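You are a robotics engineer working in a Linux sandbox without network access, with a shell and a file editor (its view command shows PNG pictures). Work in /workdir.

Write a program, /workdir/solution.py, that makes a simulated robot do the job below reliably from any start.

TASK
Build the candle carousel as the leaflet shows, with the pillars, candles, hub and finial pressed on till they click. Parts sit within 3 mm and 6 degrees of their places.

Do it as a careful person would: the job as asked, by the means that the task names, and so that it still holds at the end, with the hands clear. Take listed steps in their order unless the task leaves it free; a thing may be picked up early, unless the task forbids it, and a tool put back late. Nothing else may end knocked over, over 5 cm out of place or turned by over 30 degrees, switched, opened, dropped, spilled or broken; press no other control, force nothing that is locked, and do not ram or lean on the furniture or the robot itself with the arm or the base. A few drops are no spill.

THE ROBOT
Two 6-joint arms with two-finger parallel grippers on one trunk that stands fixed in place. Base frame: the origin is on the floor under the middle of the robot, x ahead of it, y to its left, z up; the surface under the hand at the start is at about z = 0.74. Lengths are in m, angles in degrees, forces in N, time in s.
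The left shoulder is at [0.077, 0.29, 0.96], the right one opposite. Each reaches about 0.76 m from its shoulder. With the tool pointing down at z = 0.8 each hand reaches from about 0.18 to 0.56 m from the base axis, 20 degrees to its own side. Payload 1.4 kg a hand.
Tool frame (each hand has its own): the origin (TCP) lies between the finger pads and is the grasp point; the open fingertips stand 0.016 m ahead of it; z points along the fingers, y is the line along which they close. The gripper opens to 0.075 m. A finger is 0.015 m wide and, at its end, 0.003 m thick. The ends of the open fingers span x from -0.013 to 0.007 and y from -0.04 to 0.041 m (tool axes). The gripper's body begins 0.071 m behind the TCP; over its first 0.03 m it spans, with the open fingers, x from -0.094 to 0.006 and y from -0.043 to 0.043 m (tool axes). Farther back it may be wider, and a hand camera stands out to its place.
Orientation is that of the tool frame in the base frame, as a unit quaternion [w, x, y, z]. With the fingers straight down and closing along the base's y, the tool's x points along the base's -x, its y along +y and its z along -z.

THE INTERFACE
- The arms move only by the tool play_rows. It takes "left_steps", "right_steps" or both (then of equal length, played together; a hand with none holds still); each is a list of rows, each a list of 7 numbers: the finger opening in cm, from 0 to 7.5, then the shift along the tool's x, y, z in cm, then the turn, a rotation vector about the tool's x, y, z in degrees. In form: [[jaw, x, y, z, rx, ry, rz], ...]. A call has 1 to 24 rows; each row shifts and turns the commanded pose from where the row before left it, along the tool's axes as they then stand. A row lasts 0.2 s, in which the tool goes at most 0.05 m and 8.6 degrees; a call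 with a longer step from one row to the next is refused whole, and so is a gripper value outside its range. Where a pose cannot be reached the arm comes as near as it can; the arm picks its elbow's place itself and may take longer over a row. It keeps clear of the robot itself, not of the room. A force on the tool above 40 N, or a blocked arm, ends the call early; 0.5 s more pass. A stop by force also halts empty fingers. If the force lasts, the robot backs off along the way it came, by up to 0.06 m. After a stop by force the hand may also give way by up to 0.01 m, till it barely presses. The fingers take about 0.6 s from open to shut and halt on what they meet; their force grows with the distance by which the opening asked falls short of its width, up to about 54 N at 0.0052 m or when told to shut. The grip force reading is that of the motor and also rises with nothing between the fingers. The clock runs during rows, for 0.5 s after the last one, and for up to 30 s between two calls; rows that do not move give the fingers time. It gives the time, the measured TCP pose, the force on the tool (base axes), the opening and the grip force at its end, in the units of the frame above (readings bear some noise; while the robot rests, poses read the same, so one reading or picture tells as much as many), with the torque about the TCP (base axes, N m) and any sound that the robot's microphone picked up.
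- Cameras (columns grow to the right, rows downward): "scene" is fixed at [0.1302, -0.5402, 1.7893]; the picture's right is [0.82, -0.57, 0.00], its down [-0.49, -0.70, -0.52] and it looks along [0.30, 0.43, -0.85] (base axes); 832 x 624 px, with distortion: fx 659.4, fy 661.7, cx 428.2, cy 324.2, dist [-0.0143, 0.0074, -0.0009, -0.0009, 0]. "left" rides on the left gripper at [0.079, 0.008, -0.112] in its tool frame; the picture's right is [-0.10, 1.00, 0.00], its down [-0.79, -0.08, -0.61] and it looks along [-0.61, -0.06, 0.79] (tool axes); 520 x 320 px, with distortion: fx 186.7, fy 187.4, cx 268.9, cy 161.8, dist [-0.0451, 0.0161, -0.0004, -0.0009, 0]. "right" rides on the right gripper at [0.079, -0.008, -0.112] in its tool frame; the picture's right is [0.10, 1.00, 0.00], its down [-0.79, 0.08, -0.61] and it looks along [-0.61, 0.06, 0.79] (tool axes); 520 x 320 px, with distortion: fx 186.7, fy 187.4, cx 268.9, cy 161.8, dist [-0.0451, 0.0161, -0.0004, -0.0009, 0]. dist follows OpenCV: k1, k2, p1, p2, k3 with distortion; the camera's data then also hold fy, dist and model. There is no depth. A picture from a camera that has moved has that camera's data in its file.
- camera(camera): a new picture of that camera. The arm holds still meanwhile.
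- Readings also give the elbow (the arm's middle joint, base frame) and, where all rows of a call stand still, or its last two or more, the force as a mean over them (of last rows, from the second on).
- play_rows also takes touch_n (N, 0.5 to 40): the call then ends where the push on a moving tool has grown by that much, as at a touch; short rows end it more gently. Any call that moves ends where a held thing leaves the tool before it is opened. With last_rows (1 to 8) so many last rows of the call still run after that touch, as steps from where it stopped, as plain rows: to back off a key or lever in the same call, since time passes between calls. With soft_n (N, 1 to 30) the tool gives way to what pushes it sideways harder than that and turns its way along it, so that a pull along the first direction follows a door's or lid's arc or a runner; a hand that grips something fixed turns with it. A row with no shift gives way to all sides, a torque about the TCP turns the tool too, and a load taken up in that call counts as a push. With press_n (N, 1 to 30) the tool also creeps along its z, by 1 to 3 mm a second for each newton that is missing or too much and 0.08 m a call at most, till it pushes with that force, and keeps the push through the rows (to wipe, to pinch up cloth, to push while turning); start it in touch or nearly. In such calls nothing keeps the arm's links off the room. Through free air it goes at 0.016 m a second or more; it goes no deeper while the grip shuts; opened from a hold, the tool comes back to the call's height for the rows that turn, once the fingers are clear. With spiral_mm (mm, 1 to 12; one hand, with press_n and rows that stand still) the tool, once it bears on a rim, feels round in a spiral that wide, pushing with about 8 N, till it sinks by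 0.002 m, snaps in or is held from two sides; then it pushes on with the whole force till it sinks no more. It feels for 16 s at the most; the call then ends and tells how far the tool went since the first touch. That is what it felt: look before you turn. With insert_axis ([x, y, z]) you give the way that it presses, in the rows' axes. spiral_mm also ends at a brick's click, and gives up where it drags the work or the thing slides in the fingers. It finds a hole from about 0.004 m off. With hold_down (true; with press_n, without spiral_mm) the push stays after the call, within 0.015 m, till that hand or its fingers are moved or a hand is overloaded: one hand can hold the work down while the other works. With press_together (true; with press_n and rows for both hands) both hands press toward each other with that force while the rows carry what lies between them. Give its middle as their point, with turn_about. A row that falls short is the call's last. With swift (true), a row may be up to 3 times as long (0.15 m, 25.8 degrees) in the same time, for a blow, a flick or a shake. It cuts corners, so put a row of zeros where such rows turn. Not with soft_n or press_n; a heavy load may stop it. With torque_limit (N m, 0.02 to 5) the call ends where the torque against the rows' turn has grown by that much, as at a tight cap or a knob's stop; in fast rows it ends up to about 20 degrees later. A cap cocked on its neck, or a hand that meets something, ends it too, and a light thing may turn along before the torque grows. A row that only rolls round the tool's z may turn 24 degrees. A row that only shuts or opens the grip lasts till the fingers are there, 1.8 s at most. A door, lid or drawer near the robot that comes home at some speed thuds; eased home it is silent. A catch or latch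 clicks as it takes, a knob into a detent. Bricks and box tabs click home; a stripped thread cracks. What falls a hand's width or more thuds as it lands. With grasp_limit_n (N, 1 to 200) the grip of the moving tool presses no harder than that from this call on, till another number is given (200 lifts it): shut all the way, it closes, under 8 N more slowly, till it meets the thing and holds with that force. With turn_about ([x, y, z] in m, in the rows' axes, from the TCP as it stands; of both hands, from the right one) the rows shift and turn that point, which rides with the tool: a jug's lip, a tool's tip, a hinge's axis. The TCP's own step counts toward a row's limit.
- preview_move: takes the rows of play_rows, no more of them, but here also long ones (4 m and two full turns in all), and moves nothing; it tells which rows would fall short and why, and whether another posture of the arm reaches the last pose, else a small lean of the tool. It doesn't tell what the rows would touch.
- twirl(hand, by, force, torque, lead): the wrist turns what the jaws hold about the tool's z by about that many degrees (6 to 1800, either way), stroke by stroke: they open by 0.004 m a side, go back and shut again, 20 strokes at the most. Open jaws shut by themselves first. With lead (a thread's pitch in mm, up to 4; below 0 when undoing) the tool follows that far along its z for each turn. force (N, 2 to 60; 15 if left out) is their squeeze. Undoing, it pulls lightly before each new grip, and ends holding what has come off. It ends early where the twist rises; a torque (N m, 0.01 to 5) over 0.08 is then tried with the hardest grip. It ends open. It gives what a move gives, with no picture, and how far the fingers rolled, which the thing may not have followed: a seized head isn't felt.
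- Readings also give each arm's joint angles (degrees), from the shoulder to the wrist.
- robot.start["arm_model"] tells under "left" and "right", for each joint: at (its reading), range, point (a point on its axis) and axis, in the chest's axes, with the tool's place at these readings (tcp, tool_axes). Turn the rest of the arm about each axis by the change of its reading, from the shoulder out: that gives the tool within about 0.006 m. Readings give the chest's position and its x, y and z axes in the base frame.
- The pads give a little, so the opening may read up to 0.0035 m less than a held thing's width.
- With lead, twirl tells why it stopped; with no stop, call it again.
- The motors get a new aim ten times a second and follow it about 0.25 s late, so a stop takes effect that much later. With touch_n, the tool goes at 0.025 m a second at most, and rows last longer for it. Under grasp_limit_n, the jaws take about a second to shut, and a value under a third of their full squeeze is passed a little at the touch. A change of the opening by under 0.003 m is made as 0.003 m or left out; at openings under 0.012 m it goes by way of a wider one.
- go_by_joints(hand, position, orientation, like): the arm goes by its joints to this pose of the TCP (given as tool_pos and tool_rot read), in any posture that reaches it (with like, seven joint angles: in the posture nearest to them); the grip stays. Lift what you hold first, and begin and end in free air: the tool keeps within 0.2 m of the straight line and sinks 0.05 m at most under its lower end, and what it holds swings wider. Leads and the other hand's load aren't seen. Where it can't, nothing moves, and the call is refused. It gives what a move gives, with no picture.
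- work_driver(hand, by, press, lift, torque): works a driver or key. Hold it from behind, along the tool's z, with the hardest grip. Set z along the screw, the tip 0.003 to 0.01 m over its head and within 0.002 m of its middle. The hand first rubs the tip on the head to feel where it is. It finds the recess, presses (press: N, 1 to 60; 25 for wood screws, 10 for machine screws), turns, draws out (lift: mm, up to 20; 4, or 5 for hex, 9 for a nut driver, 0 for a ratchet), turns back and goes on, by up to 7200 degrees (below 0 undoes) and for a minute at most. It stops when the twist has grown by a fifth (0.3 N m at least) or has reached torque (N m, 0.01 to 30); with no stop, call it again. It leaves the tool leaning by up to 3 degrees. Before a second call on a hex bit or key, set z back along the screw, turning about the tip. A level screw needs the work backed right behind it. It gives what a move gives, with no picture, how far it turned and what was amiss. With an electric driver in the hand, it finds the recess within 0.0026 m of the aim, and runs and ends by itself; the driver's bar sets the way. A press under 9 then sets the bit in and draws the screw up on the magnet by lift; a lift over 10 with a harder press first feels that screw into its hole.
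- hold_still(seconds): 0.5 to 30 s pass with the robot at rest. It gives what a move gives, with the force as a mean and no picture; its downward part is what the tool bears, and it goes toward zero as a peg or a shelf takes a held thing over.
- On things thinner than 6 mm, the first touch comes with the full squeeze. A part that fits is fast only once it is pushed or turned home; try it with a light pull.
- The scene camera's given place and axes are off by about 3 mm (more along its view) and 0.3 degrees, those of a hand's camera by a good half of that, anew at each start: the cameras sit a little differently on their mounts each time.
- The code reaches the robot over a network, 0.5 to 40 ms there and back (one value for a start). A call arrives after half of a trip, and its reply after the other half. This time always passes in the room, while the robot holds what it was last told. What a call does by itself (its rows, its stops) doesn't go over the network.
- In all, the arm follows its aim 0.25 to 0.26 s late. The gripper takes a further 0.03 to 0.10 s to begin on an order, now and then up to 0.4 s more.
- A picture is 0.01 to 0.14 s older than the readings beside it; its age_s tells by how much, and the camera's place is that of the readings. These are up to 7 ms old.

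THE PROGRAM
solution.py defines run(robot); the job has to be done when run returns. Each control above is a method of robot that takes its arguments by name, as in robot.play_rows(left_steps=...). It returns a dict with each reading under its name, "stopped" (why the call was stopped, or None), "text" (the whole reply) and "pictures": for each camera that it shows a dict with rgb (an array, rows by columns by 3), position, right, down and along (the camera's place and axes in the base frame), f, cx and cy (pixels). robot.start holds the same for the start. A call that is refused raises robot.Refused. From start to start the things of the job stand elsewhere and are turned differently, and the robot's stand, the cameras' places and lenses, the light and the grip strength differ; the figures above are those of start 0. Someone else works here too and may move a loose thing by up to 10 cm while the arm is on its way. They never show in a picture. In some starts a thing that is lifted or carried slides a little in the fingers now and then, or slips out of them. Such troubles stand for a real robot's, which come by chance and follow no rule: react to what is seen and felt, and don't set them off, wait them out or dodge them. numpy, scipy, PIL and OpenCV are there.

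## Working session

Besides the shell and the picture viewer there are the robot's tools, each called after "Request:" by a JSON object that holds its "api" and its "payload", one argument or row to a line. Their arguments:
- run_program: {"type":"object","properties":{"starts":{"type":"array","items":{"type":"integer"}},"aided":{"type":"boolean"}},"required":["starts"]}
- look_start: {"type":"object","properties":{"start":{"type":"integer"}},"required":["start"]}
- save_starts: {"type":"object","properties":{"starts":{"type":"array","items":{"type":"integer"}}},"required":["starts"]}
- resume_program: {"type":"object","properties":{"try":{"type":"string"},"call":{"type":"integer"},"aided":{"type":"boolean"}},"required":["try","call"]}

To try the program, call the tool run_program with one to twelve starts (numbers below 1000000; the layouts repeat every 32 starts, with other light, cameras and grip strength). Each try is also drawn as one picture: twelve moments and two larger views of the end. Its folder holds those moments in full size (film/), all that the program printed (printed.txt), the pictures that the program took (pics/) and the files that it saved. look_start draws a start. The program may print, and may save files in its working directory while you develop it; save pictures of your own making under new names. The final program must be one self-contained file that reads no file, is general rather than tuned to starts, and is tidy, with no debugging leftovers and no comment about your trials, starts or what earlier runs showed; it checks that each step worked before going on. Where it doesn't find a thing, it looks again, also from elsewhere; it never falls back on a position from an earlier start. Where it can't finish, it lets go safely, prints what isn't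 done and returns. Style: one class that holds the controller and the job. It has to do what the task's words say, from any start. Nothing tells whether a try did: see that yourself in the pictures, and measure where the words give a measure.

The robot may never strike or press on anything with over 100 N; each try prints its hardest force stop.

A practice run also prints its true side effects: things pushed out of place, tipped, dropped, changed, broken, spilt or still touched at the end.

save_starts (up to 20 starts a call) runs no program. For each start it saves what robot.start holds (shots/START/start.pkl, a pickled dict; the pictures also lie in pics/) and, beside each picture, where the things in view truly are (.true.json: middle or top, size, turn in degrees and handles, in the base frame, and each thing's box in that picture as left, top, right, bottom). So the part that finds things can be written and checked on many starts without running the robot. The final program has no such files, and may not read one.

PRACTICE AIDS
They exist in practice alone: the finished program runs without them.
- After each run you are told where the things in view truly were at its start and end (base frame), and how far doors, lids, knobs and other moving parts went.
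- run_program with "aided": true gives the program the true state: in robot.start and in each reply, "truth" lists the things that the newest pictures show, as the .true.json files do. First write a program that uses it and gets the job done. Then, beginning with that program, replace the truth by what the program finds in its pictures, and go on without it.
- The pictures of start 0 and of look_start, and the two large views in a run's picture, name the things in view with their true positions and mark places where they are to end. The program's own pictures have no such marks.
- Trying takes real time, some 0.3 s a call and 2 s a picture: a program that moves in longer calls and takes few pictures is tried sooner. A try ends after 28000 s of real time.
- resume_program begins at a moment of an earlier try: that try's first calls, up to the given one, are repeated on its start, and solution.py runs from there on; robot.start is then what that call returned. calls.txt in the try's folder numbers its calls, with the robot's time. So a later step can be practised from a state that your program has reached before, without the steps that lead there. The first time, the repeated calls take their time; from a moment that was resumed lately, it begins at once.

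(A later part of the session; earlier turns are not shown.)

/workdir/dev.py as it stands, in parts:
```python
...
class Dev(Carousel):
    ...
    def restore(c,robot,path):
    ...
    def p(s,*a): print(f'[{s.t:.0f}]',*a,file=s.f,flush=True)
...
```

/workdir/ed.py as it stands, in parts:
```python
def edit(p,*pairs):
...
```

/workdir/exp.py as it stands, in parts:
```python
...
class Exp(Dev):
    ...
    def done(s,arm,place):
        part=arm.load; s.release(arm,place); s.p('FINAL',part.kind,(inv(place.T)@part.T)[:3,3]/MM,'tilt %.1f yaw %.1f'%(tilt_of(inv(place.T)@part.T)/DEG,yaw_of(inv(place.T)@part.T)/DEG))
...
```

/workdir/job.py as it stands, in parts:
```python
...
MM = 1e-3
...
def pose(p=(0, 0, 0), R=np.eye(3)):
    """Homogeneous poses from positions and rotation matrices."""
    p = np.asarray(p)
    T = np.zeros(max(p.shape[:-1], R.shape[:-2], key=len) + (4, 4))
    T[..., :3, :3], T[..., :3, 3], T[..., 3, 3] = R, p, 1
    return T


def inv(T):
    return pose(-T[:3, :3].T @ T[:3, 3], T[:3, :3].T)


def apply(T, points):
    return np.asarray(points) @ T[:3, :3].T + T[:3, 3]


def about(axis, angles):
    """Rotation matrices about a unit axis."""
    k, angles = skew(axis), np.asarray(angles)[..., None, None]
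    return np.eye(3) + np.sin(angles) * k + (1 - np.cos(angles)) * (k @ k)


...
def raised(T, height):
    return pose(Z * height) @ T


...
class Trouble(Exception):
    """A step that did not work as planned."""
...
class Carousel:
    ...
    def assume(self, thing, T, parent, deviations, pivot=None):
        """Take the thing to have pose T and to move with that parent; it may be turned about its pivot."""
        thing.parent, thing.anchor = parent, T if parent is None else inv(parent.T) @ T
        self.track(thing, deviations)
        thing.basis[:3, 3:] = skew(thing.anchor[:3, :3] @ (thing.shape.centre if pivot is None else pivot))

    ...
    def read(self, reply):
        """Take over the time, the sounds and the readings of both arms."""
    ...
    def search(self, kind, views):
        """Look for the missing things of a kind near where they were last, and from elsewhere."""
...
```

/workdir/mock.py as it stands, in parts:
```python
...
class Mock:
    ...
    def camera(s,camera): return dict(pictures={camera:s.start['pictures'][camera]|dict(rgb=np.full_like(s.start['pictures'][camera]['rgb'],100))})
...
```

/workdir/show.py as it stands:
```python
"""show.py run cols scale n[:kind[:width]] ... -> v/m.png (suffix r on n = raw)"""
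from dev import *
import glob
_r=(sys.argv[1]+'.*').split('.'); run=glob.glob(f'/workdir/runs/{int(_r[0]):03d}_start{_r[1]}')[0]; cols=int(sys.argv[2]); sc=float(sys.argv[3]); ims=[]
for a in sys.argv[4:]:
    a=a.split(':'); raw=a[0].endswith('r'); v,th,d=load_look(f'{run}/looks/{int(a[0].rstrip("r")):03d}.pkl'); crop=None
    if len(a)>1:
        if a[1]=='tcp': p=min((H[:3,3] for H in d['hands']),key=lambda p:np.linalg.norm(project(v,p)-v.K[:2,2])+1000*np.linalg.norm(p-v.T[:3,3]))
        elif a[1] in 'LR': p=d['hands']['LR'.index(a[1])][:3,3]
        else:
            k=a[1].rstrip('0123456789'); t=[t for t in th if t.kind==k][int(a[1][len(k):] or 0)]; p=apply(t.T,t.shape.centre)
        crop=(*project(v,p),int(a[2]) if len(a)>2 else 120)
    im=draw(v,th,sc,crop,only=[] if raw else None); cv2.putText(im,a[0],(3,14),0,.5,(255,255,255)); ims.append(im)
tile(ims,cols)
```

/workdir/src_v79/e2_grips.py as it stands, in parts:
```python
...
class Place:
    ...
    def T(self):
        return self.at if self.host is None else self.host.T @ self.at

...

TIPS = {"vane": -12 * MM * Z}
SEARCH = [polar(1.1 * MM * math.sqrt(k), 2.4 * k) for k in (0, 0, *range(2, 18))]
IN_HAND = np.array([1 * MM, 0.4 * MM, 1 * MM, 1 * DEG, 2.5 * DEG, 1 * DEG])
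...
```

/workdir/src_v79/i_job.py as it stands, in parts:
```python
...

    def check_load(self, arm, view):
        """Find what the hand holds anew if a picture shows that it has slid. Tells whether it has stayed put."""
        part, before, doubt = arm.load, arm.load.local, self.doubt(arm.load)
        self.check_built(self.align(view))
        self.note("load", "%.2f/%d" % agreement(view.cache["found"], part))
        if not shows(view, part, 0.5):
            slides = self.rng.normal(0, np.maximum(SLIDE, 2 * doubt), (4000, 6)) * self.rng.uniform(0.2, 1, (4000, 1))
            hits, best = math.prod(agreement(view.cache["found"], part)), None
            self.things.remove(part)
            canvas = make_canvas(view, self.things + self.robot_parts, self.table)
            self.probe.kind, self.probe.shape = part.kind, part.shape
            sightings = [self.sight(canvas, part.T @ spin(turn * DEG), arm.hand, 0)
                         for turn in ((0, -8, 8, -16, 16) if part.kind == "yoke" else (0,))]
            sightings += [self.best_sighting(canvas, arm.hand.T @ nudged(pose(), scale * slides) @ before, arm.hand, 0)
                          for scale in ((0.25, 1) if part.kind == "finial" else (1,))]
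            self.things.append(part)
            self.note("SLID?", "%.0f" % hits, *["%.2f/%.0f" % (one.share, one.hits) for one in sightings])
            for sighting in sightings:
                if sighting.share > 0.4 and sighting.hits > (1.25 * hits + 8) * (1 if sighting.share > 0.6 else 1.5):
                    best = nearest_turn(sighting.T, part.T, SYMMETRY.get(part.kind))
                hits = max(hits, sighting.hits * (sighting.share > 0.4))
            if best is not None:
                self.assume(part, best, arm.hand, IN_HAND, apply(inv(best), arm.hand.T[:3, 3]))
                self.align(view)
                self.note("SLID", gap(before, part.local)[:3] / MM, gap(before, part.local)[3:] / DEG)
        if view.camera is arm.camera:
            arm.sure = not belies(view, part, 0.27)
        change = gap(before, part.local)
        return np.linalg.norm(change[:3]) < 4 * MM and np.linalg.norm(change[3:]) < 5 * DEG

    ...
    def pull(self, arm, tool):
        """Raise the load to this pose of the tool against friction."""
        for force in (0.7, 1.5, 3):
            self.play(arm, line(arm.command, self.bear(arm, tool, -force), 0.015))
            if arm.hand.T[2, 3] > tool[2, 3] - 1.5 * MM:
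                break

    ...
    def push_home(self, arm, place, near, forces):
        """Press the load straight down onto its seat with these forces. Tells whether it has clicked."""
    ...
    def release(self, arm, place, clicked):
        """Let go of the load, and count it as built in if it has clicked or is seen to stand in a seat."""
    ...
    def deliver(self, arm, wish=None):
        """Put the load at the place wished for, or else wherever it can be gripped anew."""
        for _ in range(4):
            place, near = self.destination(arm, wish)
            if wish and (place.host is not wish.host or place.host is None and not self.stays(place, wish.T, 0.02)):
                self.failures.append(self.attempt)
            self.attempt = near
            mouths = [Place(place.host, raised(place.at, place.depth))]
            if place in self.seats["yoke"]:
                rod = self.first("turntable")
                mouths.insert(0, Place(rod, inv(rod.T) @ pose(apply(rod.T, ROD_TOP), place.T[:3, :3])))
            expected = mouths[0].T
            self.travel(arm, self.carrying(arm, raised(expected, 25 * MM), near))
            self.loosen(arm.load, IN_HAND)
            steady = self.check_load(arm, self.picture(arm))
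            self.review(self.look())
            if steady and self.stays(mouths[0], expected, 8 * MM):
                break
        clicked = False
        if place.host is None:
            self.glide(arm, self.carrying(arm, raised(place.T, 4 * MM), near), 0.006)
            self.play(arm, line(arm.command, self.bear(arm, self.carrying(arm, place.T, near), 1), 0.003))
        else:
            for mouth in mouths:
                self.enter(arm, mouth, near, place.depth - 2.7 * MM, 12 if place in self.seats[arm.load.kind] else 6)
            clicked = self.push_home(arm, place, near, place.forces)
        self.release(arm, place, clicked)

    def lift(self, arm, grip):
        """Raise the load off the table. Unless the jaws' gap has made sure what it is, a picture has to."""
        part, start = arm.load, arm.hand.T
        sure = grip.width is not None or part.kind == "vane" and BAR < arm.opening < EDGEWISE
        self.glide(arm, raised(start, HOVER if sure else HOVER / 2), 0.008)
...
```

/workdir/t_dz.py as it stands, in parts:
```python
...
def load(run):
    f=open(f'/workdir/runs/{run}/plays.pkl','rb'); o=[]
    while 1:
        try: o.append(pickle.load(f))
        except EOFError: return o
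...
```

```bash
cd /workdir && python3 - <<'E'
import glob,re,collections
c=collections.Counter()
for f in sorted(glob.glob('/workdir/runs/0[5-7]*_start*/log.txt')):
    L=open(f).read().split('\n'); kind=None; last=None; src=''
    for l in L:
        m=re.search(r'MOVE (\w+)|(REPRESS)',l)
        if m: kind=m.group(1) or 're'; last=None; src=l[:110]
        m=re.search(r'push ([\d.]+) \[(.*?)\] (-?\d+)',l)
        if m: last=m.group(1),m.group(3)
        if 'RELEASED pillar' in l and kind=='pillar' and last:
            c[last[0],last[1]!='0']+=1
            if last[1]=='0': print(f.split('/')[3],src)
print(c)
E
grep -A60 "SIGHT pillar 0.76 new" runs/064_start208/log.txt | grep -E "MOVE|push|TROUB" | head -5 | cut -c1-200;  grep -E "MOVE pillar|push (13|17|21|25)" runs/064_start208/log.txt | cut -c1-170| head -14; sed -n 1,62p src/e2_grips.py; sed -n 61,110p src/h_plan.py
```

```text
065_start208 [267]    MOVE pillar left cost 1.1 from [ 482.2 -180.6  749. ] to None grip [  0.   0. 110.] [ 0.8  0.  -0.6] 
066_start105 [294]    MOVE pillar left cost 1.1 from [ 456.2 -152.3  749.4] to None grip [  0.   0. 110.] [ 0.8  0.  -0.6] 
067_start217 [258]    MOVE pillar left cost 1.3 from [ 439.2 -163.5  749.4] to None grip [  0.   0. 110.] [ 0.8  0.  -0.6] 
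072_start249 [266]    MOVE pillar left cost 1.3 from [ 456.  -173.2  749.6] to None grip [  0.   0. 110.] [ 0.8  0.  -0.6] 
074_start259 [242]    MOVE pillar left cost 1.4 from [ 464.2 -186.4  749.2] to None grip [  0.   0. 110.] [ 0.8  0.  -0.6] 
076_start272 [262]    MOVE pillar left cost 1.0 from [ 474.9 -173.7  749.1] to None grip [  0.   0. 110.] [ 0.8  0.  -0.6] 
Counter({('17', True): 124, ('13', True): 71, ('21', True): 13, ('13.0', True): 7, ('1.0', False): 5, ('17.0', True): 3, ('1', False): 1})
[265]    push 1 [-0.7 -0.4 -0.5] 0
[267]    MOVE pillar left cost 2.0 from [ 482.2 -180.6  749. ] to base [614.2  24.3 746.5] grip [ 0.  0. 85.] [ 0.8  0.  -0.6]    [0. 1. 0.]
[267]    MOVE pillar left cost 2.0 from [ 482.2 -180.6  749. ] to base [614.2  24.3 746.5] grip [ 0.  0. 85.] [ 0.8  0.  -0.6]    [0. 1. 0.]
[313]    push 13 [-0.7  0.1 -2.2] 1
[315]    MOVE pillar right cost 0.6 from [ 482.2 -285.8  749.4] to base [511.  -48.8 747.2] grip [ 0.  0. 85.] [ 0.6  0.  -0.8]    [0. 1. 0.]
[368]    push 13 [ 0.5  0.  -0.9] 0
[373]    push 17 [-0.2 -0.3 -1. ] 1
[376]    MOVE pillar left cost 1.1 from [ 482.8 -233.7  749.2] to base [499.5  77.6 746.8] grip [ 0.  0. 85.] [ 0.9  0.  -0.5]    [0. 1. 0.]
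[430]    push 13 [-1.3 -1.1 -2.4] 1
from e_body import *
# ---------------------------------------------------------------- ways to hold the parts, and their places

PITCHES = np.arange(-130, 131, 10) * DEG
WIDE, EMPTY, JAW_PLAY, PAD_GIVE = 75 * MM, 3 * MM, 14 * MM, 1.3 * MM
BAR, SQUARE, EDGEWISE = 8.3 * MM, 10.3 * MM, 14.3 * MM     # jaws on a vane's bar: least, most by its faces, most at all
HOVER, GENTLE = 40 * MM, 10
ROD_TOP, ROD_OVER_PEGS, YOKE_TOP = 197 * MM * Z, 45 * MM, 157 * MM
KEYED = {kind: SYMMETRY[kind] for kind in ("vane", "yoke")}     # the other parts fit however they are spun


@dataclass(eq=False)
class Grip:
    """The tool's pose in the part's frame, the point between the pads, the part's width there, and a penalty.

    Jaws that shut a little askew on a part turn it, so that the grip becomes another. More askew they hold a
    bar by its edges, which only serves to move it about on the table. A pinch has an opening but no known width.
    """
    hold: np.ndarray
    point: np.ndarray
    width: float
    cost: float
    askew: bool = False
    becomes: "Grip" = None
    opening: float = None


def grips_at(point, width, depth, cost=0.0, heading=0.0, roll=0.0):
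    """Grips at all pitches on a point (mm) that lies `depth` ahead of the TCP."""
    point = np.array(point) * MM
    holds = pose(point, about(X, roll) @ hand_axes(heading, PITCHES)) @ pose((2 * MM, 0, -depth * MM))
    return [Grip(hold, point, width * MM, cost, roll != 0) for hold in holds]


def vane_grips():
    grips = []
    for heading in (0, math.pi):
        for x, depth, cost in ((8, 9, 0), (8, 12, 0.3), (24, 9, 0.3), (24, 12, 0.6), (34, 13, 1.5)):
            square = grips_at((x, 0, 5.4), 9.8, depth, cost, heading)[6:21]
            grips += square
            for side in (-1, 1) if depth > 9 else ():
                rolling = grips_at((x, 0, 5.4), 9.8, depth, cost + 0.8, heading, side * 15 * DEG)[6:21]
                grips += [replace(grip, becomes=other) for grip, other in zip(rolling, square)]
                grips += grips_at((x, 0, 5.4), 13.8, depth, cost + 0.8, heading, side * 30 * DEG)[6:21]
    return grips


def yoke_grips():
    grips = [grip for heading in ALL_ROUND[:8] for grip in grips_at((0, 0, 19), 27.4, 9, 0, heading)]
    grips += [grip for turn in (-90, 90) for grip in grips_at((0, 45, 7), 29.6, 11, 0.8, turn * DEG)]
    return grips + [grip for heading in ALL_ROUND for grip in grips_at((0, 73, 6), 28, 12, 3, heading)[7:20]]


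GRIPS = {
    "turntable": (grips_at((0, 0, 100), 14.2, 3) + grips_at((0, 0, 123), 16.2, 3, 0.1)
                  + grips_at((0, 0, 165), 7.4, 3, 0.6)),
    "tree": grips_at((0, 0, 24), 24, 7) + grips_at((0, 0, 37), 22, 7, 0.3) + grips_at((0, 0, 22), 24, 11.5, 0.6),
    "pillar": (grips_at((0, 0, 85), 15.8, 3) + grips_at((0, 0, 110), 16.5, 3, 0.3) + grips_at((0, 0, 78), 16.4, 12, 1)
               + grips_at((0, 0, 132), 17.8, 3, 3)[13:21]),
    "candle": grips_at((0, 0, 45), 13.8, 3) + grips_at((0, 0, 57), 13.8, 6, 0.3) + grips_at((0, 0, 45), 13.8, 13, 1),
    "yoke": yoke_grips(),
    "hub": grips_at((0, 0, 20), 56, 7),
    def spot(self, part):
        """The place at which a part is now."""
        return Place(part.parent, part.local)

    def vacant(self, kind):
        return [seat for seat in self.seats.get(kind, []) if all(thing.seat is not seat for thing in self.things)]

    def goals(self, kind):
        """The seats that may be filled next, with penalties and the turns of the rotor that come first."""
        seats = self.vacant(kind)
        if not any(thing.kind == POKED.get(kind) for thing in self.rotor()):
            furthest = max(seat.T[0, 3] for seat in seats)
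            return [(seat, 30 * (furthest - seat.T[0, 3]) * (kind not in POKED), 0.0) for seat in seats]
        goals = []
        for yaw in ALL_ROUND if kind != "finial" else ALL_ROUND[:4] - 15 * DEG:
            turn, seat = min(((wrap(yaw - yaw_of(seat.at)), seat) for seat in seats), key=lambda pair: abs(pair[0]))
            pokes = math.ceil(abs(turn) / POKE - 0.01)
            goals.append((seat, 1.2 * pokes, turn * (pokes > 0)))
        return goals

    def stops(self, part, count):
        """Places, with penalties, where a part can be set down to be gripped anew."""
        stops = [(place, REGRIP + (7 if part.kind == "vane" else 1)) for place in self.sockets(part.kind, part)
                 if (part.kind != "pillar" or (part.kind, round(place.at[0, 3], 2)) in self.homes)
                 and self.gaps(part, raised(place.T, place.depth + 5 * MM)).min() > 2 * MM]
        rng, edge = np.random.default_rng(0), self.table[0, 0]
        stands = TOPPLING if overturned(part) else STANDS[part.kind]
        for x, y, yaw in rng.uniform((edge + 0.03, -0.45, -math.pi), (0.62, 0.55, math.pi), (12 * count, 3)):
            *angles, penalty = stands[rng.integers(len(stands))]
            T = lying = pose((x, y, 0), about(Z, yaw)) @ resting(part.kind, *angles)
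            if stands is TOPPLING and angles[1] > 45:
                lying = pose((x, y, 0), about(Z, yaw)) @ pose(-80 * MM * X) @ resting("vane", -30, 8)
            if (len(stops) < count and apply(lying, part.shape.edge_points)[:, 0].min() > edge + 0.02
                    and self.gaps(part, lying).min() > 20 * MM):
                risk = sum(cost for angle, cost in RISKS if part.kind == "vane" and self.straying(lying, angle))
                stops.append((Place(None, T), REGRIP + penalty + risk))
        return stops

    def drops(self, load, count):
        """Places close above the table, with penalties, where a load can be let go however it sits in the hand."""
        balls, places, edge = hand_balls(JAWS[load.kind]), [], self.table[0, 0]
        for x, y, *angles in self.rng.uniform((edge + 0.1, -0.4, -2, -0.3), (0.58, 0.5, 2, 1.1), (count, 4)):
            tool = pose((x, y, 0), hand_axes(*angles))
            underside = apply(tool @ load.local, load.shape.edge_points)[:, 2].min()
            lowest = min(underside, (apply(tool, balls[:, :3])[:, 2] - balls[:, 3]).min() - 3 * MM)
            T = raised(tool @ load.local, TABLE_Z - lowest)
            if self.gaps(load, T).min() > 30 * MM:
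                places.append((Place(None, T), 200 * (underside - lowest)))
        return places
```

```bash
cd /workdir && cat > e_tmp.py <<'E'
from ed import edit
edit('e2_grips.py',("""TIPS = {"vane": -12 * MM * Z}
""","""END_FOR_END = pose(149.5 * MM * Z, about(X, math.pi))     # a pillar looks alike both ways up, but only its foot clicks
TIPS = {"vane": -12 * MM * Z}
"""))
edit('i_job.py',("""            clicked = self.push_home(arm, place, near, place.forces)
        self.release(arm, place, clicked)
""","""            clicked = self.push_home(arm, place, near, place.forces)
        if place in self.seats["pillar"] and not clicked:
            self.pull(arm, raised(arm.hand.T, 25 * MM))
            self.regard(arm, arm.load.T @ END_FOR_END)
            raise Trouble("the pillar does not click, so it is to go in the other way up")
        self.release(arm, place, clicked)
"""),
("""                self.assume(part, best, arm.hand, IN_HAND, apply(inv(best), arm.hand.T[:3, 3]))
""","""                self.regard(arm, best)
"""),
("""    def check_load(self, arm, view):
""","""    def regard(self, arm, T):
        \"\"\"Take what the hand holds to have this pose.\"\"\"
        self.assume(arm.load, T, arm.hand, IN_HAND, apply(inv(T), arm.hand.T[:3, 3]))

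    def check_load(self, arm, view):
"""))
E
python3 e_tmp.py; python3 build.py; grep -n "STOPAT" dev.py; cat > sol_flip.py <<'E'
import sys; sys.path.insert(0,'/workdir')
import os
os.environ['OMP_NUM_THREADS']=os.environ['OPENBLAS_NUM_THREADS']='1'
import dev
from dev import *
import traceback
def run(robot):
    s=Dev.restore(robot,'/workdir/runs/078_start308/c160.ck'); s.patience=40
    dev.STOPAT=('candle',)
    s.verbose=False; import job; job.print=lambda *a: None if a[0]=='Setback:' else print(*a)
    push=s.push_home; done=[]
    def first(arm,place,near,forces):
        if not done and arm.load.kind=='pillar':
            done.append(1); return False
        return push(arm,place,near,forces)
    s.__dict__['last']=None
    Dev.push_home=lambda self,*a:first(*a)
    try: s.run()
    except Halt as h: print('HALT',h)
    except Exception: s.p(traceback.format_exc()); print(traceback.format_exc()[-300:])
    print('real %.0fs robot %.0fs clicks %d'%(time.time()-s.t0,s.t,s.snaps-s.pops))
E
cp sol_flip.py solution.py; sed -n 72,110p dev.py
```

```text
52:MAXTROUBLE,MAXREAL,STOPAT=36,3600,()
96:        if s.troubles>MAXTROUBLE or time.time()-s.t0>MAXREAL or a[0]=='STEP' and a[1] in STOPAT or os.path.exists('/workdir/STOP'): raise Halt(a)
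        seen=set()
        def walk(o):
            if id(o) in seen: return
            seen.add(id(o))
            if isinstance(o,Frame) and len(o.rows): o.error=s.state[o.rows[0]:o.rows[-1]+1]
            if isinstance(o,(list,tuple,set)): [walk(x) for x in o]
            elif isinstance(o,dict): [walk(x) for x in list(o.values())+list(o)]
            elif hasattr(o,'__dataclass_fields__') and not isinstance(o,Shape): [walk(x) for x in vars(o).values()]
        walk([v for k,v in s.__dict__.items() if k not in('robot','f')])
        if int(os.path.basename(os.path.dirname(path))[:3])<27:
            for a in s.arms:
                for j in ((0,5) if a.name=='left' else (4,)):
                    k=a.hand.rows[j]; s.state[k]*=-1; s.covariance[k]*=-1; s.covariance[:,k]*=-1
                a.hand.basis=error_basis(a,a.joints)
        return s
    verbose=True
    def __init__(s,robot):
        s.f=open('log.txt','w'); s.n=0; s.t0=time.time(); s.t=0; os.makedirs('looks',exist_ok=True)
        super().__init__(Counted(robot))
    def note(s,*a):
        if a[0]=='STEP':
            s.f.write('\n'); s.checkpoint('c%d'%s.robot.calls); s.tried=[]
        s.p('  ',*a)
        s.troubles=getattr(s,'troubles',0)+(a[0] in('TROUBLE','REPRESS'))
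        if s.troubles>MAXTROUBLE or time.time()-s.t0>MAXREAL or a[0]=='STEP' and a[1] in STOPAT or os.path.exists('/workdir/STOP'): raise Halt(a)
    def p(s,*a): print(f'[{s.t:.0f}]',*a,file=s.f,flush=True)
    def play(s,arm,targets,**o):
        try: ok=super().play(arm,targets,**o); r=s.robot.last
        except Trouble:
            r=s.robot.last; s.p('HELD UP',r['stopped'],extra(r),arm.hand.T[:3,3]/MM,r[arm.name+'_ft_force']); raise
        s.t=r['t']; s.last=r
        pickle.dump((arm.name,arm.foot,arm.command,arm.hand.anchor,arm.hand.T,r[arm.name+'_ft_force'],r[arm.name+'_ft_torque'],r['t'],bool(o)),open('plays.pkl','ab'))
        if s.verbose or extra(r): s.p(' play',arm.name[0],len(targets),o or '','at',arm.hand.T[:3,3]/MM,'w',round(arm.opening/MM,1),extra(r)[:200])
        return ok
    def rate(s,arm,tools,jaw,solids,place=None,own=(),ease=0,rise=HOVER):
        c=super().rate(arm,tools,jaw,solids,place,own,ease,rise)
        if tools.ndim==2 and ease>=1 and np.isinf(c):
            both=np.stack([tools,backed(tools),raised(tools,rise)]); q=joints_for(arm,both)[0]; ce,ra=body_balls(arm,q,hand_balls(jaw))
            s.p('WHY lowest %.1f'%(((tools[2,:3]@HAND_BALLS[:,:3].T+tools[2,3]-HAND_BALLS[:,3]).min()-TABLE_Z)/MM),'slack',joints_for(arm,both)[1]/DEG,joints_for(arm,reading_for(arm,both))[1]/DEG,'table',clearance(ce,ra,[],0.5)/MM,[(np.round(T[:3,3],3).tolist(),(clearance(ce,ra,[(sh,T)],0.5)/MM).round(1).tolist()) for sh,T in solids if (clearance(ce,ra,[(sh,T)],0.5)<np.minimum(clearance(ce,ra,[],0.5)-1e-4,3*MM)).any()],tools[:3,3]/MM,tools[:3,2].round(2).tolist(),tools[:3,1].round(2).tolist())
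```

Request:
{"api": "resume_program", "payload": {
  "try": "078_start308",
  "call": 160,
  "aided": true
}}

```text
start 308: the program ran to its end; ended at 453 s after 187 calls; force stops 0; side effects: none; picture: runs/085_start308/film.png
truly, at the start (base frame, m): carousel base middle [0.513, 0.17, 0.756], turned -100.0 degrees; turntable middle [0.323, -0.274, 0.844], turned 156.0 degrees; fir tree middle [0.288, 0.192, 0.771], turned -16.0 degrees; fir tree middle [0.494, -0.012, 0.771], turned -173.0 degrees; fir tree middle [0.601, -0.018, 0.771], turned 168.0 degrees; three-armed yoke middle [0.704, -0.182, 0.752], turned 89.0 degrees; vane middle [0.332, 0.609, 0.747], turned 152.0 degrees; vane middle [0.409, 0.42, 0.755], turned -180.0 degrees; vane middle [0.39, 0.365, 0.767], turned 0.0 degrees; vane middle [0.54, 0.515, 0.767], turned 0.0 degrees; vane middle [0.604, 0.373, 0.747], turned 162.0 degrees; vane middle [0.485, 0.61, 0.747], turned 32.0 degrees; pillar middle [0.412, -0.026, 0.825], turned -96.0 degrees; candle middle [0.358, -0.021, 0.783], turned -96.0 degrees; pillar middle [0.407, -0.078, 0.825], turned -96.0 degrees; candle middle [0.353, -0.073, 0.783], turned -96.0 degrees
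truly, at the end (base frame, m): carousel base middle [0.513, 0.17, 0.756], turned -100.0 degrees; turntable middle [0.513, 0.17, 0.844], turned -111.0 degrees; fir tree middle [0.518, 0.137, 0.801], turned -170.0 degrees; fir tree middle [0.539, 0.192, 0.801], turned -164.0 degrees; fir tree middle [0.481, 0.182, 0.801], turned -179.0 degrees; three-armed yoke middle [0.704, -0.182, 0.752], turned 89.0 degrees; vane middle [0.332, 0.609, 0.747], turned 152.0 degrees; vane middle [0.409, 0.42, 0.755], turned -180.0 degrees; vane middle [0.39, 0.365, 0.767], turned 0.0 degrees; vane middle [0.54, 0.515, 0.767], turned 0.0 degrees; vane middle [0.604, 0.373, 0.747], turned 162.0 degrees; vane middle [0.485, 0.61, 0.747], turned 32.0 degrees; pillar middle [0.465, 0.114, 0.823], turned -37.0 degrees; candle middle [0.358, -0.021, 0.783], turned -96.0 degrees; pillar middle [0.585, 0.157, 0.823], turned -132.0 degrees; candle middle [0.353, -0.073, 0.783], turned -96.0 degrees
HALT ('STEP', 'candle')
real 211s robot 453s clicks 3
```

```bash
cd /workdir && grep -E "MOVE|push|TROUB|RELEASED|heard|SIGHT|GONE|home" runs/085_start308/log.txt | cut -c1-200; grep -E "MOVE turn" -A12 runs/078_start308/log.txt | cut -c1-200
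```

```text
[218]    MOVE pillar left cost 1.0 from [413.7 -28.2 749.6] to ('base', array([586.5, 156. , 747.7])) grip [ 0.  0. 85.] [-0.5  0.  -0.9]    [0. 1. 0.]
[258]    TROUBLE the pillar does not click, so it is to go in the other way up
[280]    RELEASED pillar 0.58/66 [2.2 0.7 0.8] tilt 0.3
[280]    SIGHT pillar 1.14 was 0.58 [333.7 104.2 748.4] False [ -22.7 -116.2 -104.4]
[280]    MOVE pillar left cost 1.3 from [408.9 -80.4 749.6] to ('base', array([586.3, 155.9, 747.4])) grip [ 0.  0. 85.] [ 0.8  0.  -0.6]    [0. 1. 0.]
[332]    home [-0.1  0.6  2. ] [ 0.1  0.2 -0.1] soft 6.0
[336]  play l 18 {'firm': True} at [586.  156.6 832.1] w 15.7 heard: snap
[336]    push 13 [-0.3 -2.  -2.4] 1
[339]    RELEASED pillar 0.88/208 [-0.1  0.1  0.1] tilt 0.1
[339]    MOVE pillar left cost 0.4 from [ 403.5 -132.3  749.4] to ('base', array([489.4, 237.4, 747.5])) grip [ 0.  0. 85.] [ 0.8  0.  -0.6]    [0. 1. 0.]
[364]    SIGHT tray 0.61 was 0.58 [413. 439. 740.] False [-0.  -0.3  0.1]
[379]    home [ 1.3 -0.1  2.2] [ 0.1 -0.5  0. ] soft 6.6
[383]    push 13 [ 0.2 -0.6 -0.4] 0
[388]    push 17 [ 0.3 -0.1 -0.5] 0
[393]  play l 23 {'firm': True} at [487.1 237.5 832.5] w 15.7 heard: snap
[393]    push 21 [-1.2 -0.9 -2.2] 1
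[395]    RELEASED pillar 0.72/202 [-0.1  0.  -0.1] tilt 0.0
[395]    MOVE pillar left cost 4.8 from [333.7 103.8 748.2] to ('base', array([467.3, 112.4, 747.6])) grip [ 0.  0. 78.] [ 0.9  0.  -0.3]    [0. 1. 0.]
[442]    home [0.1 0.4 1.9] [-0.4 -0.   0. ] soft 6.4
[446]    push 13 [ 1.3  0.6 -0.3] 0
[451]  play l 22 {'firm': True} at [460.9 122.9 826.5] w 15.7 heard: snap
[451]    push 17 [ 0.1 -0.4 -1.5] 1
[453]    RELEASED pillar 0.88/195 [-0.  -0.  -0.4] tilt 0.0
[60]    MOVE turntable left cost 0.9 from [ 329.3 -276.7  740.8] to ('base', array([514.5, 168.6, 744.4])) grip [  0.   0. 100.] [ 0.9  0.  -0.5]    [0. 1. 0.]
[71] LOOK 13 left moved [ 1.5 -1.1 -1.6 -0.3  0.1  0. ] 1.04s bloc 0.00/34
[71]    DOUBT block 0.00/34 -0.00 0.34 [ 367.7 -246.3  740. ]
[71]    confirm turntable 0.87/327 True [0.  0.2 0.2] [ 0.2 -0.  -0.1]
[74] LOOK 14 left moved [ 1.1 -0.  -0.1 -0.2 -0.1 -0. ] 0.69s bloc 0.00/35
[76]    shut 14.1 14.2 [ 1.  -0.9  1.1]
[77] LOOK 15 left moved [-0.2 -0.2  0.  -0.1  0.  -0. ] 0.19s turn 0.86/294
[77]    load 0.86/294
[83] LOOK 16 left moved [-0.2  0.1  0.8 -0.5  0.2 -0.1] 1.25s turn 0.77/301
[83]    load 0.77/301
[83] LOOK 17 scene moved [-0.2 -0.1 -0.4  0.  -0.   0. ] 2.13s hub 0.00/108
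[83]    DOUBT base 0.58/328 0.30 0.67 [514.5 168.6 740.1]
[83]    DOUBT hub 0.00/108 0.05 1.00 [320.3 257.2 740.2]
```

```bash
cd /workdir && sed -n 110,188p src/g_find.py; grep -n "def nearest_turn" -A14 src/*.py; ls runs/085_start308 runs/085_start308/pics | head -30; grep -n "truth" dev.py
```

```text
    def check_built(self, view):
        """Notice when a picture shows that the rotor has spun or that a built-in part has left its seat."""
        built = [thing for thing in self.built() if thing.parent is thing.seat.host]
        if not built or not shows(view, self.first("base"), 0.4):
            return
        rotor, hub = self.first("turntable"), self.first("hub")
        for kinds in (POKES, ("tree",) if hub.seat else ()):
            marks, before = [thing for thing in built if thing.kind in kinds], rotor.anchor
            share, count = agreement(view.cache["found"], *marks) if marks else (1, 0)
            if count > 15 and share < 0.35:
                self.jostle(rotor)
                self.find_spin(view, rotor, math.pi, 0.3 * count + 5, None if kinds is POKES else marks)
                if kinds is not POKES:
                    hub.anchor = inv(rotor.anchor) @ before @ hub.anchor
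                self.align(view)
        for thing in built:
            share, count = agreement(view.cache["found"], thing)
            caged = thing.kind in ("tree", "pillar") and self.first("yoke").seat
            if count > 25 and share < 0.2 and len(self.riders(thing)) == 1 and not caged:
                others = [other for other in self.things if other is not thing] + self.robot_parts
                (gain,), _, (area,) = colour_fit(make_canvas(view, others, self.table), thing.kind, thing.T[None])
                self.note("GONE?", thing.kind, "%.2f/%d %.2f" % (share, count, gain / area), thing.T[:3, 3] / MM)
                if gain < -0.3 * area:
                    self.lose(thing)

    def resettle(self, view, thing, sighting):
        """Take a thing, with what is built onto it, to be where it has been sighted."""
        if not alike(thing.kind, sighting.T, thing.T):
            self.restless.add(thing)
            self.rates.pop(thing, None)
        self.suppose(thing, nearest_turn(sighting.T, thing.T, SYMMETRY.get(thing.kind)), sighting.holder)
        self.homes.add((thing.kind, round(thing.anchor[0, 3], 2)))
        self.learn(*self.fit(view, [thing], [thing], (2, 1.5))[1])
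        for part in self.built() if thing.kind == "base" else ():
            self.pin(part, part.seat)
        for printed in self.loose() if thing.kind == "leaflet" else ():
            behind, beside, _ = apply(inv(thing.T), printed.T[:3, 3])
            if behind > 0.02 and abs(beside) < 0.23:
                self.things.remove(printed)

    def review(self, view, suspect=None):
        """Search a picture for what is missing or not where it should be, and for a suspect that may have fallen."""
        self.check_built(view)
        suspect = suspect if suspect and suspect.kind in self.fallen else None
        shares = {o.thing: agreement([o]) for o in view.cache.get("found", ())}
        doubted = {thing: share for thing, (share, count) in shares.items()
                   if thing in self.loose() and count >= 12 and (share < 0.6 or thing is suspect)}
        if not doubted and len(self.things) == len(self.kit):
            return
        self.things = [thing for thing in self.things if thing not in doubted]
        canvas = make_canvas(view, self.things + self.robot_parts, self.table)
        for kind in KIT:
            unsure = []
            for thing in (thing for thing in doubted if thing.kind == kind):
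                (gain,), (seen,), (area,) = colour_fit(canvas, kind, thing.T[None])
                self.note("DOUBT", kind, "%.2f/%d" % shares[thing], "%.2f %.2f" % (gain / area, seen / area), thing.T[:3, 3] / MM)
                if seen < 0.3 * area and gain > -0.15 * area:
                    self.things.append(thing)
                    paint(canvas, [thing])
                elif gain > -0.15 * area:
                    unsure.append(thing)
            missing = [thing for thing in self.kit if thing.kind == kind and thing not in self.things + unsure]
            sightings = self.sightings(canvas, kind)
            while missing + unsure and (sighting := next(sightings, None)):
                middle = apply(sighting.T, SHAPES[kind].centre)
                within_reach = (120 if kind == "base" else 30) * MM
                near = [one for one in unsure if np.linalg.norm(apply(one.T, one.shape.centre) - middle) < within_reach]
                for thing in (near or missing or sorted(unsure, key=doubted.get) * bool(sighting.share > 0.9))[:1]:
                    self.note("SIGHT", kind, "%.2f" % sighting.share, "was %.2f" % doubted[thing] if thing in doubted else "new", sighting.T[:3, 3] / MM, bool(sighting.holder), gap(thing.T, sighting.T)[:3] / MM if thing in doubted else "")
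                    better = thing in missing or sighting.share > doubted[thing] + 0.3
                    if better or not alike(kind, sighting.T, thing.T):
                        self.resettle(view, thing, sighting)
                    thing.seat = next((seat for seat in self.vacant(kind) if seat.host is sighting.holder
                                       and np.linalg.norm(gap(seat.T, thing.T)[:3]) < seat.depth - 3 * MM), None)
                    self.things.append(thing)
                    (missing if thing in missing else unsure).remove(thing)
            self.things += unsure
            paint(canvas, unsure)

src/d2_detect.py:196:def nearest_turn(T, near, turns):
src/d2_detect.py-197-    """Pose T spun as close to `near` as it gets: by one of some even turns, or by any angle if there are none."""
src/d2_detect.py-198-    turn = yaw_of(inv(T) @ near)
src/d2_detect.py-199-    return T @ spin(turn if turns is None else turn - wrap(turn, 2 * math.pi / len(turns)))
runs/085_start308:
c160.ck
c192.ck
c257.ck
c296.ck
c347.ck
calls.txt
film
film.png
log.txt
looks
pics
plays.pkl
printed.txt
solution.py

runs/085_start308/pics:
188_left.json
188_left.png
190_scene.json
190_scene.png
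194_left.json
194_left.png
196_left.json
196_left.png
206_left.json
206_left.png
210_left.json
210_left.png
211_scene.json
```

```bash
cd /workdir && cat > exp_r.py <<'E'
def run(robot):
    for cam in ('left','scene'):
        r=robot.camera(camera=cam)
        for t in r.get('truth',[]):
            if t['name']=='pillar': print(cam,t)
E
cp exp_r.py solution.py; sed -n '/^\[258\]/,/^\[280\] CHECK/p' runs/085_start308/log.txt | cut -c1-200; python3 show.py 85.308 3 1 $(grep -E "^\[(27[0-9]|280)\] LOOK" runs/085_start308/log.txt | awk '{print $3}' | sort -un | tr '\n' ' ')
```

```text
[258]    TROUBLE the pillar does not click, so it is to go in the other way up

[258] CHECKPOINT c192 call 192 real 32 robot 25
[258]    STEP pillar
[259] LOOK 51 left moved [-1.8 -0.2 -1.7  0.1  0.1  0. ] 0.32s pill 0.81/68
[259]    load 0.81/68
[274] LOOK 52 left moved [-0.2  1.7  0.3 -0.1 -0.1  0.1] 0.40s pill 0.73/72
[274]    load 0.73/72
[274] LOOK 53 scene moved [ 0.1 -0.1  0.   0.   0.   0. ] 0.71s hub 0.00/82
[274]    DOUBT hub 0.00/82 0.03 1.00 [320.4 257.1 739.9]
[280] LOOK 54 left moved [-0.5 -0.9 -0.7 -0.   0.  -0.2] 0.48s 
[280]    RELEASED pillar 0.58/66 [2.2 0.7 0.8] tilt 0.3
[280]    DOUBT pillar 0.58/66 -0.07 1.00 [356.4 220.4 852.9]
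[280]    SIGHT pillar 1.14 was 0.58 [333.7 104.2 748.4] False [ -22.7 -116.2 -104.4]
[280] LOOK 55 scene moved [ 0.1 -0.1  0.   0.   0.   0. ] 0.68s hub 0.09/74
[280]    DOUBT hub 0.09/74 0.03 0.97 [320.4 257.1 740. ]
[280]    DOUBT pillar 0.56/18 0.04 0.15 [333.7 104.1 748.3]
[280]    MOVE pillar left cost 1.3 from [408.9 -80.4 749.6] to ('base', array([586.3, 155.9, 747.4])) grip [ 0.  0. 85.] [ 0.8  0.  -0.6]    [0. 1. 0.]
[288] LOOK 56 left moved [ 0.4  0.5  1.3 -0.2 -0.   0.2] 0.40s 
[288]    confirm pillar 0.84/153 True [-0.1 -0.  -0.1] [ 0.1  0.  -0. ]
[290] LOOK 57 left moved [-1.2 -1.2  0.4 -0.2  0.   0. ] 0.43s 
[296]    shut 15.7 15.8 [ 0.4 -0.1 -0.4]
[303] LOOK 58 left moved [ 0.3  0.3 -0.3 -0.   0.1  0.2] 0.33s pill 0.76/163
[303]    DRAWN rack 0.86/419
[308] LOOK 59 left moved [-0.8  1.3  0.   0.  -0.2  0.3] 0.32s pill 0.75/161 fini 0.45/22
[308]    load 0.75/161
[308] LOOK 60 scene moved [ 0.1  0.   0.  -0.   0.  -0. ] 0.52s vane 0.51/16 vane 0.25/78
[308]    DOUBT vane 0.51/16 0.23 0.98 [338.  363.9 765.4]
[308]    DOUBT vane 0.25/78 0.15 1.00 [654.6 357.8 751.3]
[311] LOOK 61 left moved [-0.5 -0.3 -0.1  0.1  0.1 -0. ] 0.45s pill 0.70/163 tree 0.51/34 fini 0.47/17
[311]    load 0.70/163
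[321]    down 14 -1.2,-0.6,2.6/0.0 -0.3,-0.3,1.4/0.0 0.8,-1.0,0.3/0.0 0.9,-0.8,0.2/0.0 1.2,0.0,-0.3/0.6 0.8,-0.7,-0.7/1.2 0.8,0.2,-1.3/1.7 0.6,-0.4,-1.4/1.7 0.6,-0.1,-1.7/2.3 0.2,-1.3,-1.9/2.9
[324] LOOK 62 scene moved [ 0.1  0.   0.  -0.   0.  -0. ] 0.74s vane 0.31/16 vane 0.39/85
[324]    DOUBT vane 0.31/16 0.18 0.98 [338.  363.9 765.4]
[324]    DOUBT vane 0.39/85 0.41 1.00 [654.6 357.8 751.3]
[324] LOOK 63 left moved [-0.9 -0.4 -0.7  0.3  0.1 -0. ] 0.43s pill 0.71/161
[324]    load 0.71/161
[332]    down 10 0.1,0.4,2.5/0.0 -0.1,0.1,-0.7/0.0 0.1,0.3,-2.9/0.0 0.2,-0.2,-3.9/0.0 0.2,0.2,-4.3/0.0 -0.1,0.6,-6.8/0.6
[332]    home [-0.1  0.6  2. ] [ 0.1  0.2 -0.1] soft 6.0
[336]  play l 18 {'firm': True} at [586.  156.6 832.1] w 15.7 heard: snap
[336]    push 13 [-0.3 -2.  -2.4] 1
[339] LOOK 64 left moved [-0.5 -0.7 -0.9 -0.3  0.   0.2] 0.69s tree 0.52/24
[339]    RELEASED pillar 0.88/208 [-0.1  0.1  0.1] tilt 0.1

[339] CHECKPOINT c257 call 257 real 110 robot 84
[339]    STEP pillar
[339] LOOK 65 scene moved [ 0.1 -0.  -0.   0.   0.  -0. ] 0.45s vane 0.00/92
[339]    DOUBT tray 0.55/369 0.35 0.93 [413.  439.2 739.9]
[339]    DOUBT vane 0.00/92 -0.00 1.00 [654.6 357.8 751.3]
[339]    MOVE pillar left cost 0.4 from [ 403.5 -132.3  749.4] to ('base', array([489.4, 237.4, 747.5])) grip [ 0.  0. 85.] [ 0.8  0.  -0.6]    [0. 1. 0.]
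[348] LOOK 66 left moved [-0.7 -1.   1.1 -0.3  0.1 -0.2] 0.30s 
[348]    confirm pillar 0.84/163 True [ 0.1  0.1 -0.1] [ 0. -0.  0.]
[350] LOOK 67 left moved [-0.6 -0.7  0.6 -0.2  0.  -0. ] 0.36s 
[352]    shut 15.7 15.8 [ 0.3 -0.4 -0.3]
[359] LOOK 68 left moved [ 1.   0.7 -0.7  0.1  0.1  0.3] 0.27s pill 0.75/160
[359]    DRAWN rack 0.76/137
[364] LOOK 69 left moved [ 0.4  0.6  0.2 -0.  -0.2  0. ] 0.41s pill 0.73/148
[364]    load 0.73/148
[364] LOOK 70 scene moved [ 0.  0. -0. -0.  0. -0.] 0.70s vane 0.04/60
[364]    DOUBT tray 0.58/413 0.49 0.98 [413.  439.2 739.9]
[364]    SIGHT tray 0.61 was 0.58 [413. 439. 740.] False [-0.  -0.3  0.1]
[364]    DOUBT vane 0.60/70 0.58 1.00 [461.1 419.6 759.2]
[364]    DOUBT vane 0.04/60 0.00 0.97 [338.  363.9 765.5]
[367] LOOK 71 left moved [0.1 0.1 0.4 0.1 0.  0.1] 0.45s pill 0.72/138
[367]    load 0.72/138
[379]    down 16 0.8,-0.3,3.4/0.0 -0.6,0.4,1.2/0.0 0.3,-0.3,-0.6/0.0 1.7,0.8,-1.7/0.0 1.5,-0.3,-2.4/0.0 1.6,0.8,-4.0/0.0 1.5,0.6,-4.3/0.0 1.4,0.6,-5.7/0.5 1.3,-0.1,-6.6/0.3
[379]    home [ 1.3 -0.1  2.2] [ 0.1 -0.5  0. ] soft 6.6
[383]    push 13 [ 0.2 -0.6 -0.4] 0
[388]    push 17 [ 0.3 -0.1 -0.5] 0
[393]  play l 23 {'firm': True} at [487.1 237.5 832.5] w 15.7 heard: snap
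[393]    push 21 [-1.2 -0.9 -2.2] 1
[395] LOOK 72 left moved [ 0.  -1.6 -0.8 -0.  -0.1 -0.1] 0.63s 
[395]    RELEASED pillar 0.72/202 [-0.1  0.  -0.1] tilt 0.0

[395] CHECKPOINT c296 call 296 real 160 robot 127
[395]    STEP pillar
[395] LOOK 73 scene moved [ 0. -0.  0.  0.  0.  0.] 0.67s vane 0.22/57
[395]    DOUBT tray 0.59/397 0.48 0.97 [413.1 439.3 739.9]
[395]    DOUBT vane 0.22/57 0.06 0.97 [338.  364.  765.6]
[395]    MOVE pillar left cost 4.8 from [333.7 103.8 748.2] to ('base', array([467.3, 112.4, 747.6])) grip [ 0.  0. 78.] [ 0.9  0.  -0.3]    [0. 1. 0.]
[404] LOOK 74 left moved [ 0.6  0.2  0.1 -0.  -0.  -0. ] 0.50s 
[404]    confirm pillar 0.91/185 True [ 0.1 -0.1 -0. ] [-0.1  0.   0. ]
[406] LOOK 75 left moved [-0.7  0.4  0.2 -0.   0.1 -0.1] 0.27s hub 0.53/22
[410]    shut 15.7 16.4 [-0.3 -0.6  0.1]
[411] LOOK 76 left moved [ 0.4 -0.6 -0.6  0.   0.  -0.1] 0.28s pill 0.71/161
[411]    load 0.71/161
[418] LOOK 77 left moved [ 0.4  0.7 -0.3 -0.1 -0.   0.4] 0.44s tree 0.54/89 pill 0.71/187
[418]    load 0.71/187
[418] LOOK 78 scene moved [ 0.  0. -0. -0.  0. -0.] 0.49s pill 0.27/46
[420] LOOK 79 left moved [-0.9 -1.1  0.1  0.1 -0.  -0.2] 0.49s tree 0.53/110 pill 0.69/185
[420]    load 0.69/185
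[430]    down 13 0.1,-0.3,2.2/0.0 1.3,-0.4,0.7/0.0 1.1,-0.5,-0.8/0.0 1.3,-0.6,-1.1/0.0 0.5,-1.8,-1.6/0.5 0.7,-1.3,-1.6/1.0 0.8,-0.9,-1.8/1.6 0.2,-1.6,-2.1/2.1 0.2,-1.5,-2.3/2.6 0.5,-0.4,-2.8/3.1
[432] LOOK 80 scene moved [ 0.  0. -0. -0.  0. -0.] 0.53s pill 0.27/49
[432] LOOK 81 left moved [ 0.1  0.2 -0.  -0.2  0.   0.4] 0.35s pill 0.66/185
[432]    load 0.66/185
[442]    down 13 -0.6,-0.0,3.1/0.0 -0.3,-0.1,-0.2/0.0 0.4,0.5,-1.2/0.0 0.7,0.1,-1.4/0.0 0.6,0.2,-1.5/0.5 0.3,-0.3,-1.8/1.0 0.2,-0.9,-2.2/1.6 0.1,-0.6,-2.4/2.1 -0.1,-0.6,-3.0/2.6 0.1,0.3,-6.9/2.6
[442]    home [0.1 0.4 1.9] [-0.4 -0.   0. ] soft 6.4
[446]    push 13 [ 1.3  0.6 -0.3] 0
[451]  play l 22 {'firm': True} at [460.9 122.9 826.5] w 15.7 heard: snap
[451]    push 17 [ 0.1 -0.4 -1.5] 1
[453] LOOK 82 left moved [-0.5 -0.8 -0.5  0.   0.1 -0.1] 0.58s fini 0.21/45
[453]    RELEASED pillar 0.88/195 [-0.  -0.  -0.4] tilt 0.0
[453]    DOUBT finial 0.21/45 0.32 0.51 [290.2  72.5 748. ]

[453] CHECKPOINT c347 call 347 real 211 robot 171
[453]    STEP candle
```

Request:
{"api": "resume_program", "payload": {
  "try": "085_start308",
  "call": 347,
  "aided": true
}}

```text
start 308: the program ran to its end; ended at 453 s after 2 calls; force stops 0; side effects: none; picture: runs/086_start308/film.png
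truly, at the start (base frame, m): carousel base middle [0.513, 0.17, 0.756], turned -100.0 degrees; turntable middle [0.323, -0.274, 0.844], turned 156.0 degrees; fir tree middle [0.288, 0.192, 0.771], turned -16.0 degrees; fir tree middle [0.494, -0.012, 0.771], turned -173.0 degrees; fir tree middle [0.601, -0.018, 0.771], turned 168.0 degrees; three-armed yoke middle [0.704, -0.182, 0.752], turned 89.0 degrees; vane middle [0.332, 0.609, 0.747], turned 152.0 degrees; vane middle [0.409, 0.42, 0.755], turned -180.0 degrees; vane middle [0.39, 0.365, 0.767], turned 0.0 degrees; vane middle [0.54, 0.515, 0.767], turned 0.0 degrees; vane middle [0.604, 0.373, 0.747], turned 162.0 degrees; vane middle [0.485, 0.61, 0.747], turned 32.0 degrees; pillar middle [0.412, -0.026, 0.825], turned -96.0 degrees; candle middle [0.358, -0.021, 0.783], turned -96.0 degrees; pillar middle [0.407, -0.078, 0.825], turned -96.0 degrees; candle middle [0.353, -0.073, 0.783], turned -96.0 degrees
truly, at the end (base frame, m): carousel base middle [0.513, 0.17, 0.756], turned -100.0 degrees; turntable middle [0.513, 0.17, 0.844], turned -110.0 degrees; fir tree middle [0.519, 0.136, 0.801], turned -170.0 degrees; fir tree middle [0.539, 0.192, 0.801], turned -164.0 degrees; fir tree middle [0.481, 0.182, 0.801], turned -178.0 degrees; three-armed yoke middle [0.704, -0.182, 0.752], turned 89.0 degrees; vane middle [0.332, 0.609, 0.747], turned 152.0 degrees; vane middle [0.409, 0.42, 0.755], turned -180.0 degrees; vane middle [0.39, 0.365, 0.767], turned 0.0 degrees; vane middle [0.54, 0.515, 0.767], turned 0.0 degrees; vane middle [0.604, 0.373, 0.747], turned 162.0 degrees; vane middle [0.485, 0.61, 0.747], turned 32.0 degrees; pillar middle [0.466, 0.114, 0.823], turned -30.0 degrees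; candle middle [0.358, -0.021, 0.783], turned -96.0 degrees; pillar middle [0.557, 0.228, 0.766], turned -161.0 degrees; candle middle [0.353, -0.073, 0.783], turned -96.0 degrees
left {'name': 'pillar', 'centre': [0.466, 0.114, 0.823], 'size': [0.017, 0.017, 0.15], 'yaw': -30.0, 'tilt': 0, 'foot_top_z': [0.748, 0.898]}
left {'name': 'pillar', 'centre': [0.557, 0.228, 0.766], 'size': [0.017, 0.017, 0.15], 'yaw': -161.0, 'tilt': 90, 'foot_top_z': [0.756, 0.777]}
left {'name': 'pillar', 'centre': [0.488, 0.238, 0.823], 'size': [0.017, 0.017, 0.15], 'yaw': -78.0, 'tilt': 0, 'foot_top_z': [0.748, 0.898]}
scene {'name': 'pillar', 'centre': [0.466, 0.114, 0.823], 'size': [0.017, 0.017, 0.15], 'yaw': -30.0, 'tilt': 0, 'foot_top_z': [0.748, 0.898]}
scene {'name': 'pillar', 'centre': [0.557, 0.228, 0.766], 'size': [0.017, 0.017, 0.15], 'yaw': -161.0, 'tilt': 90, 'foot_top_z': [0.756, 0.777]}
```

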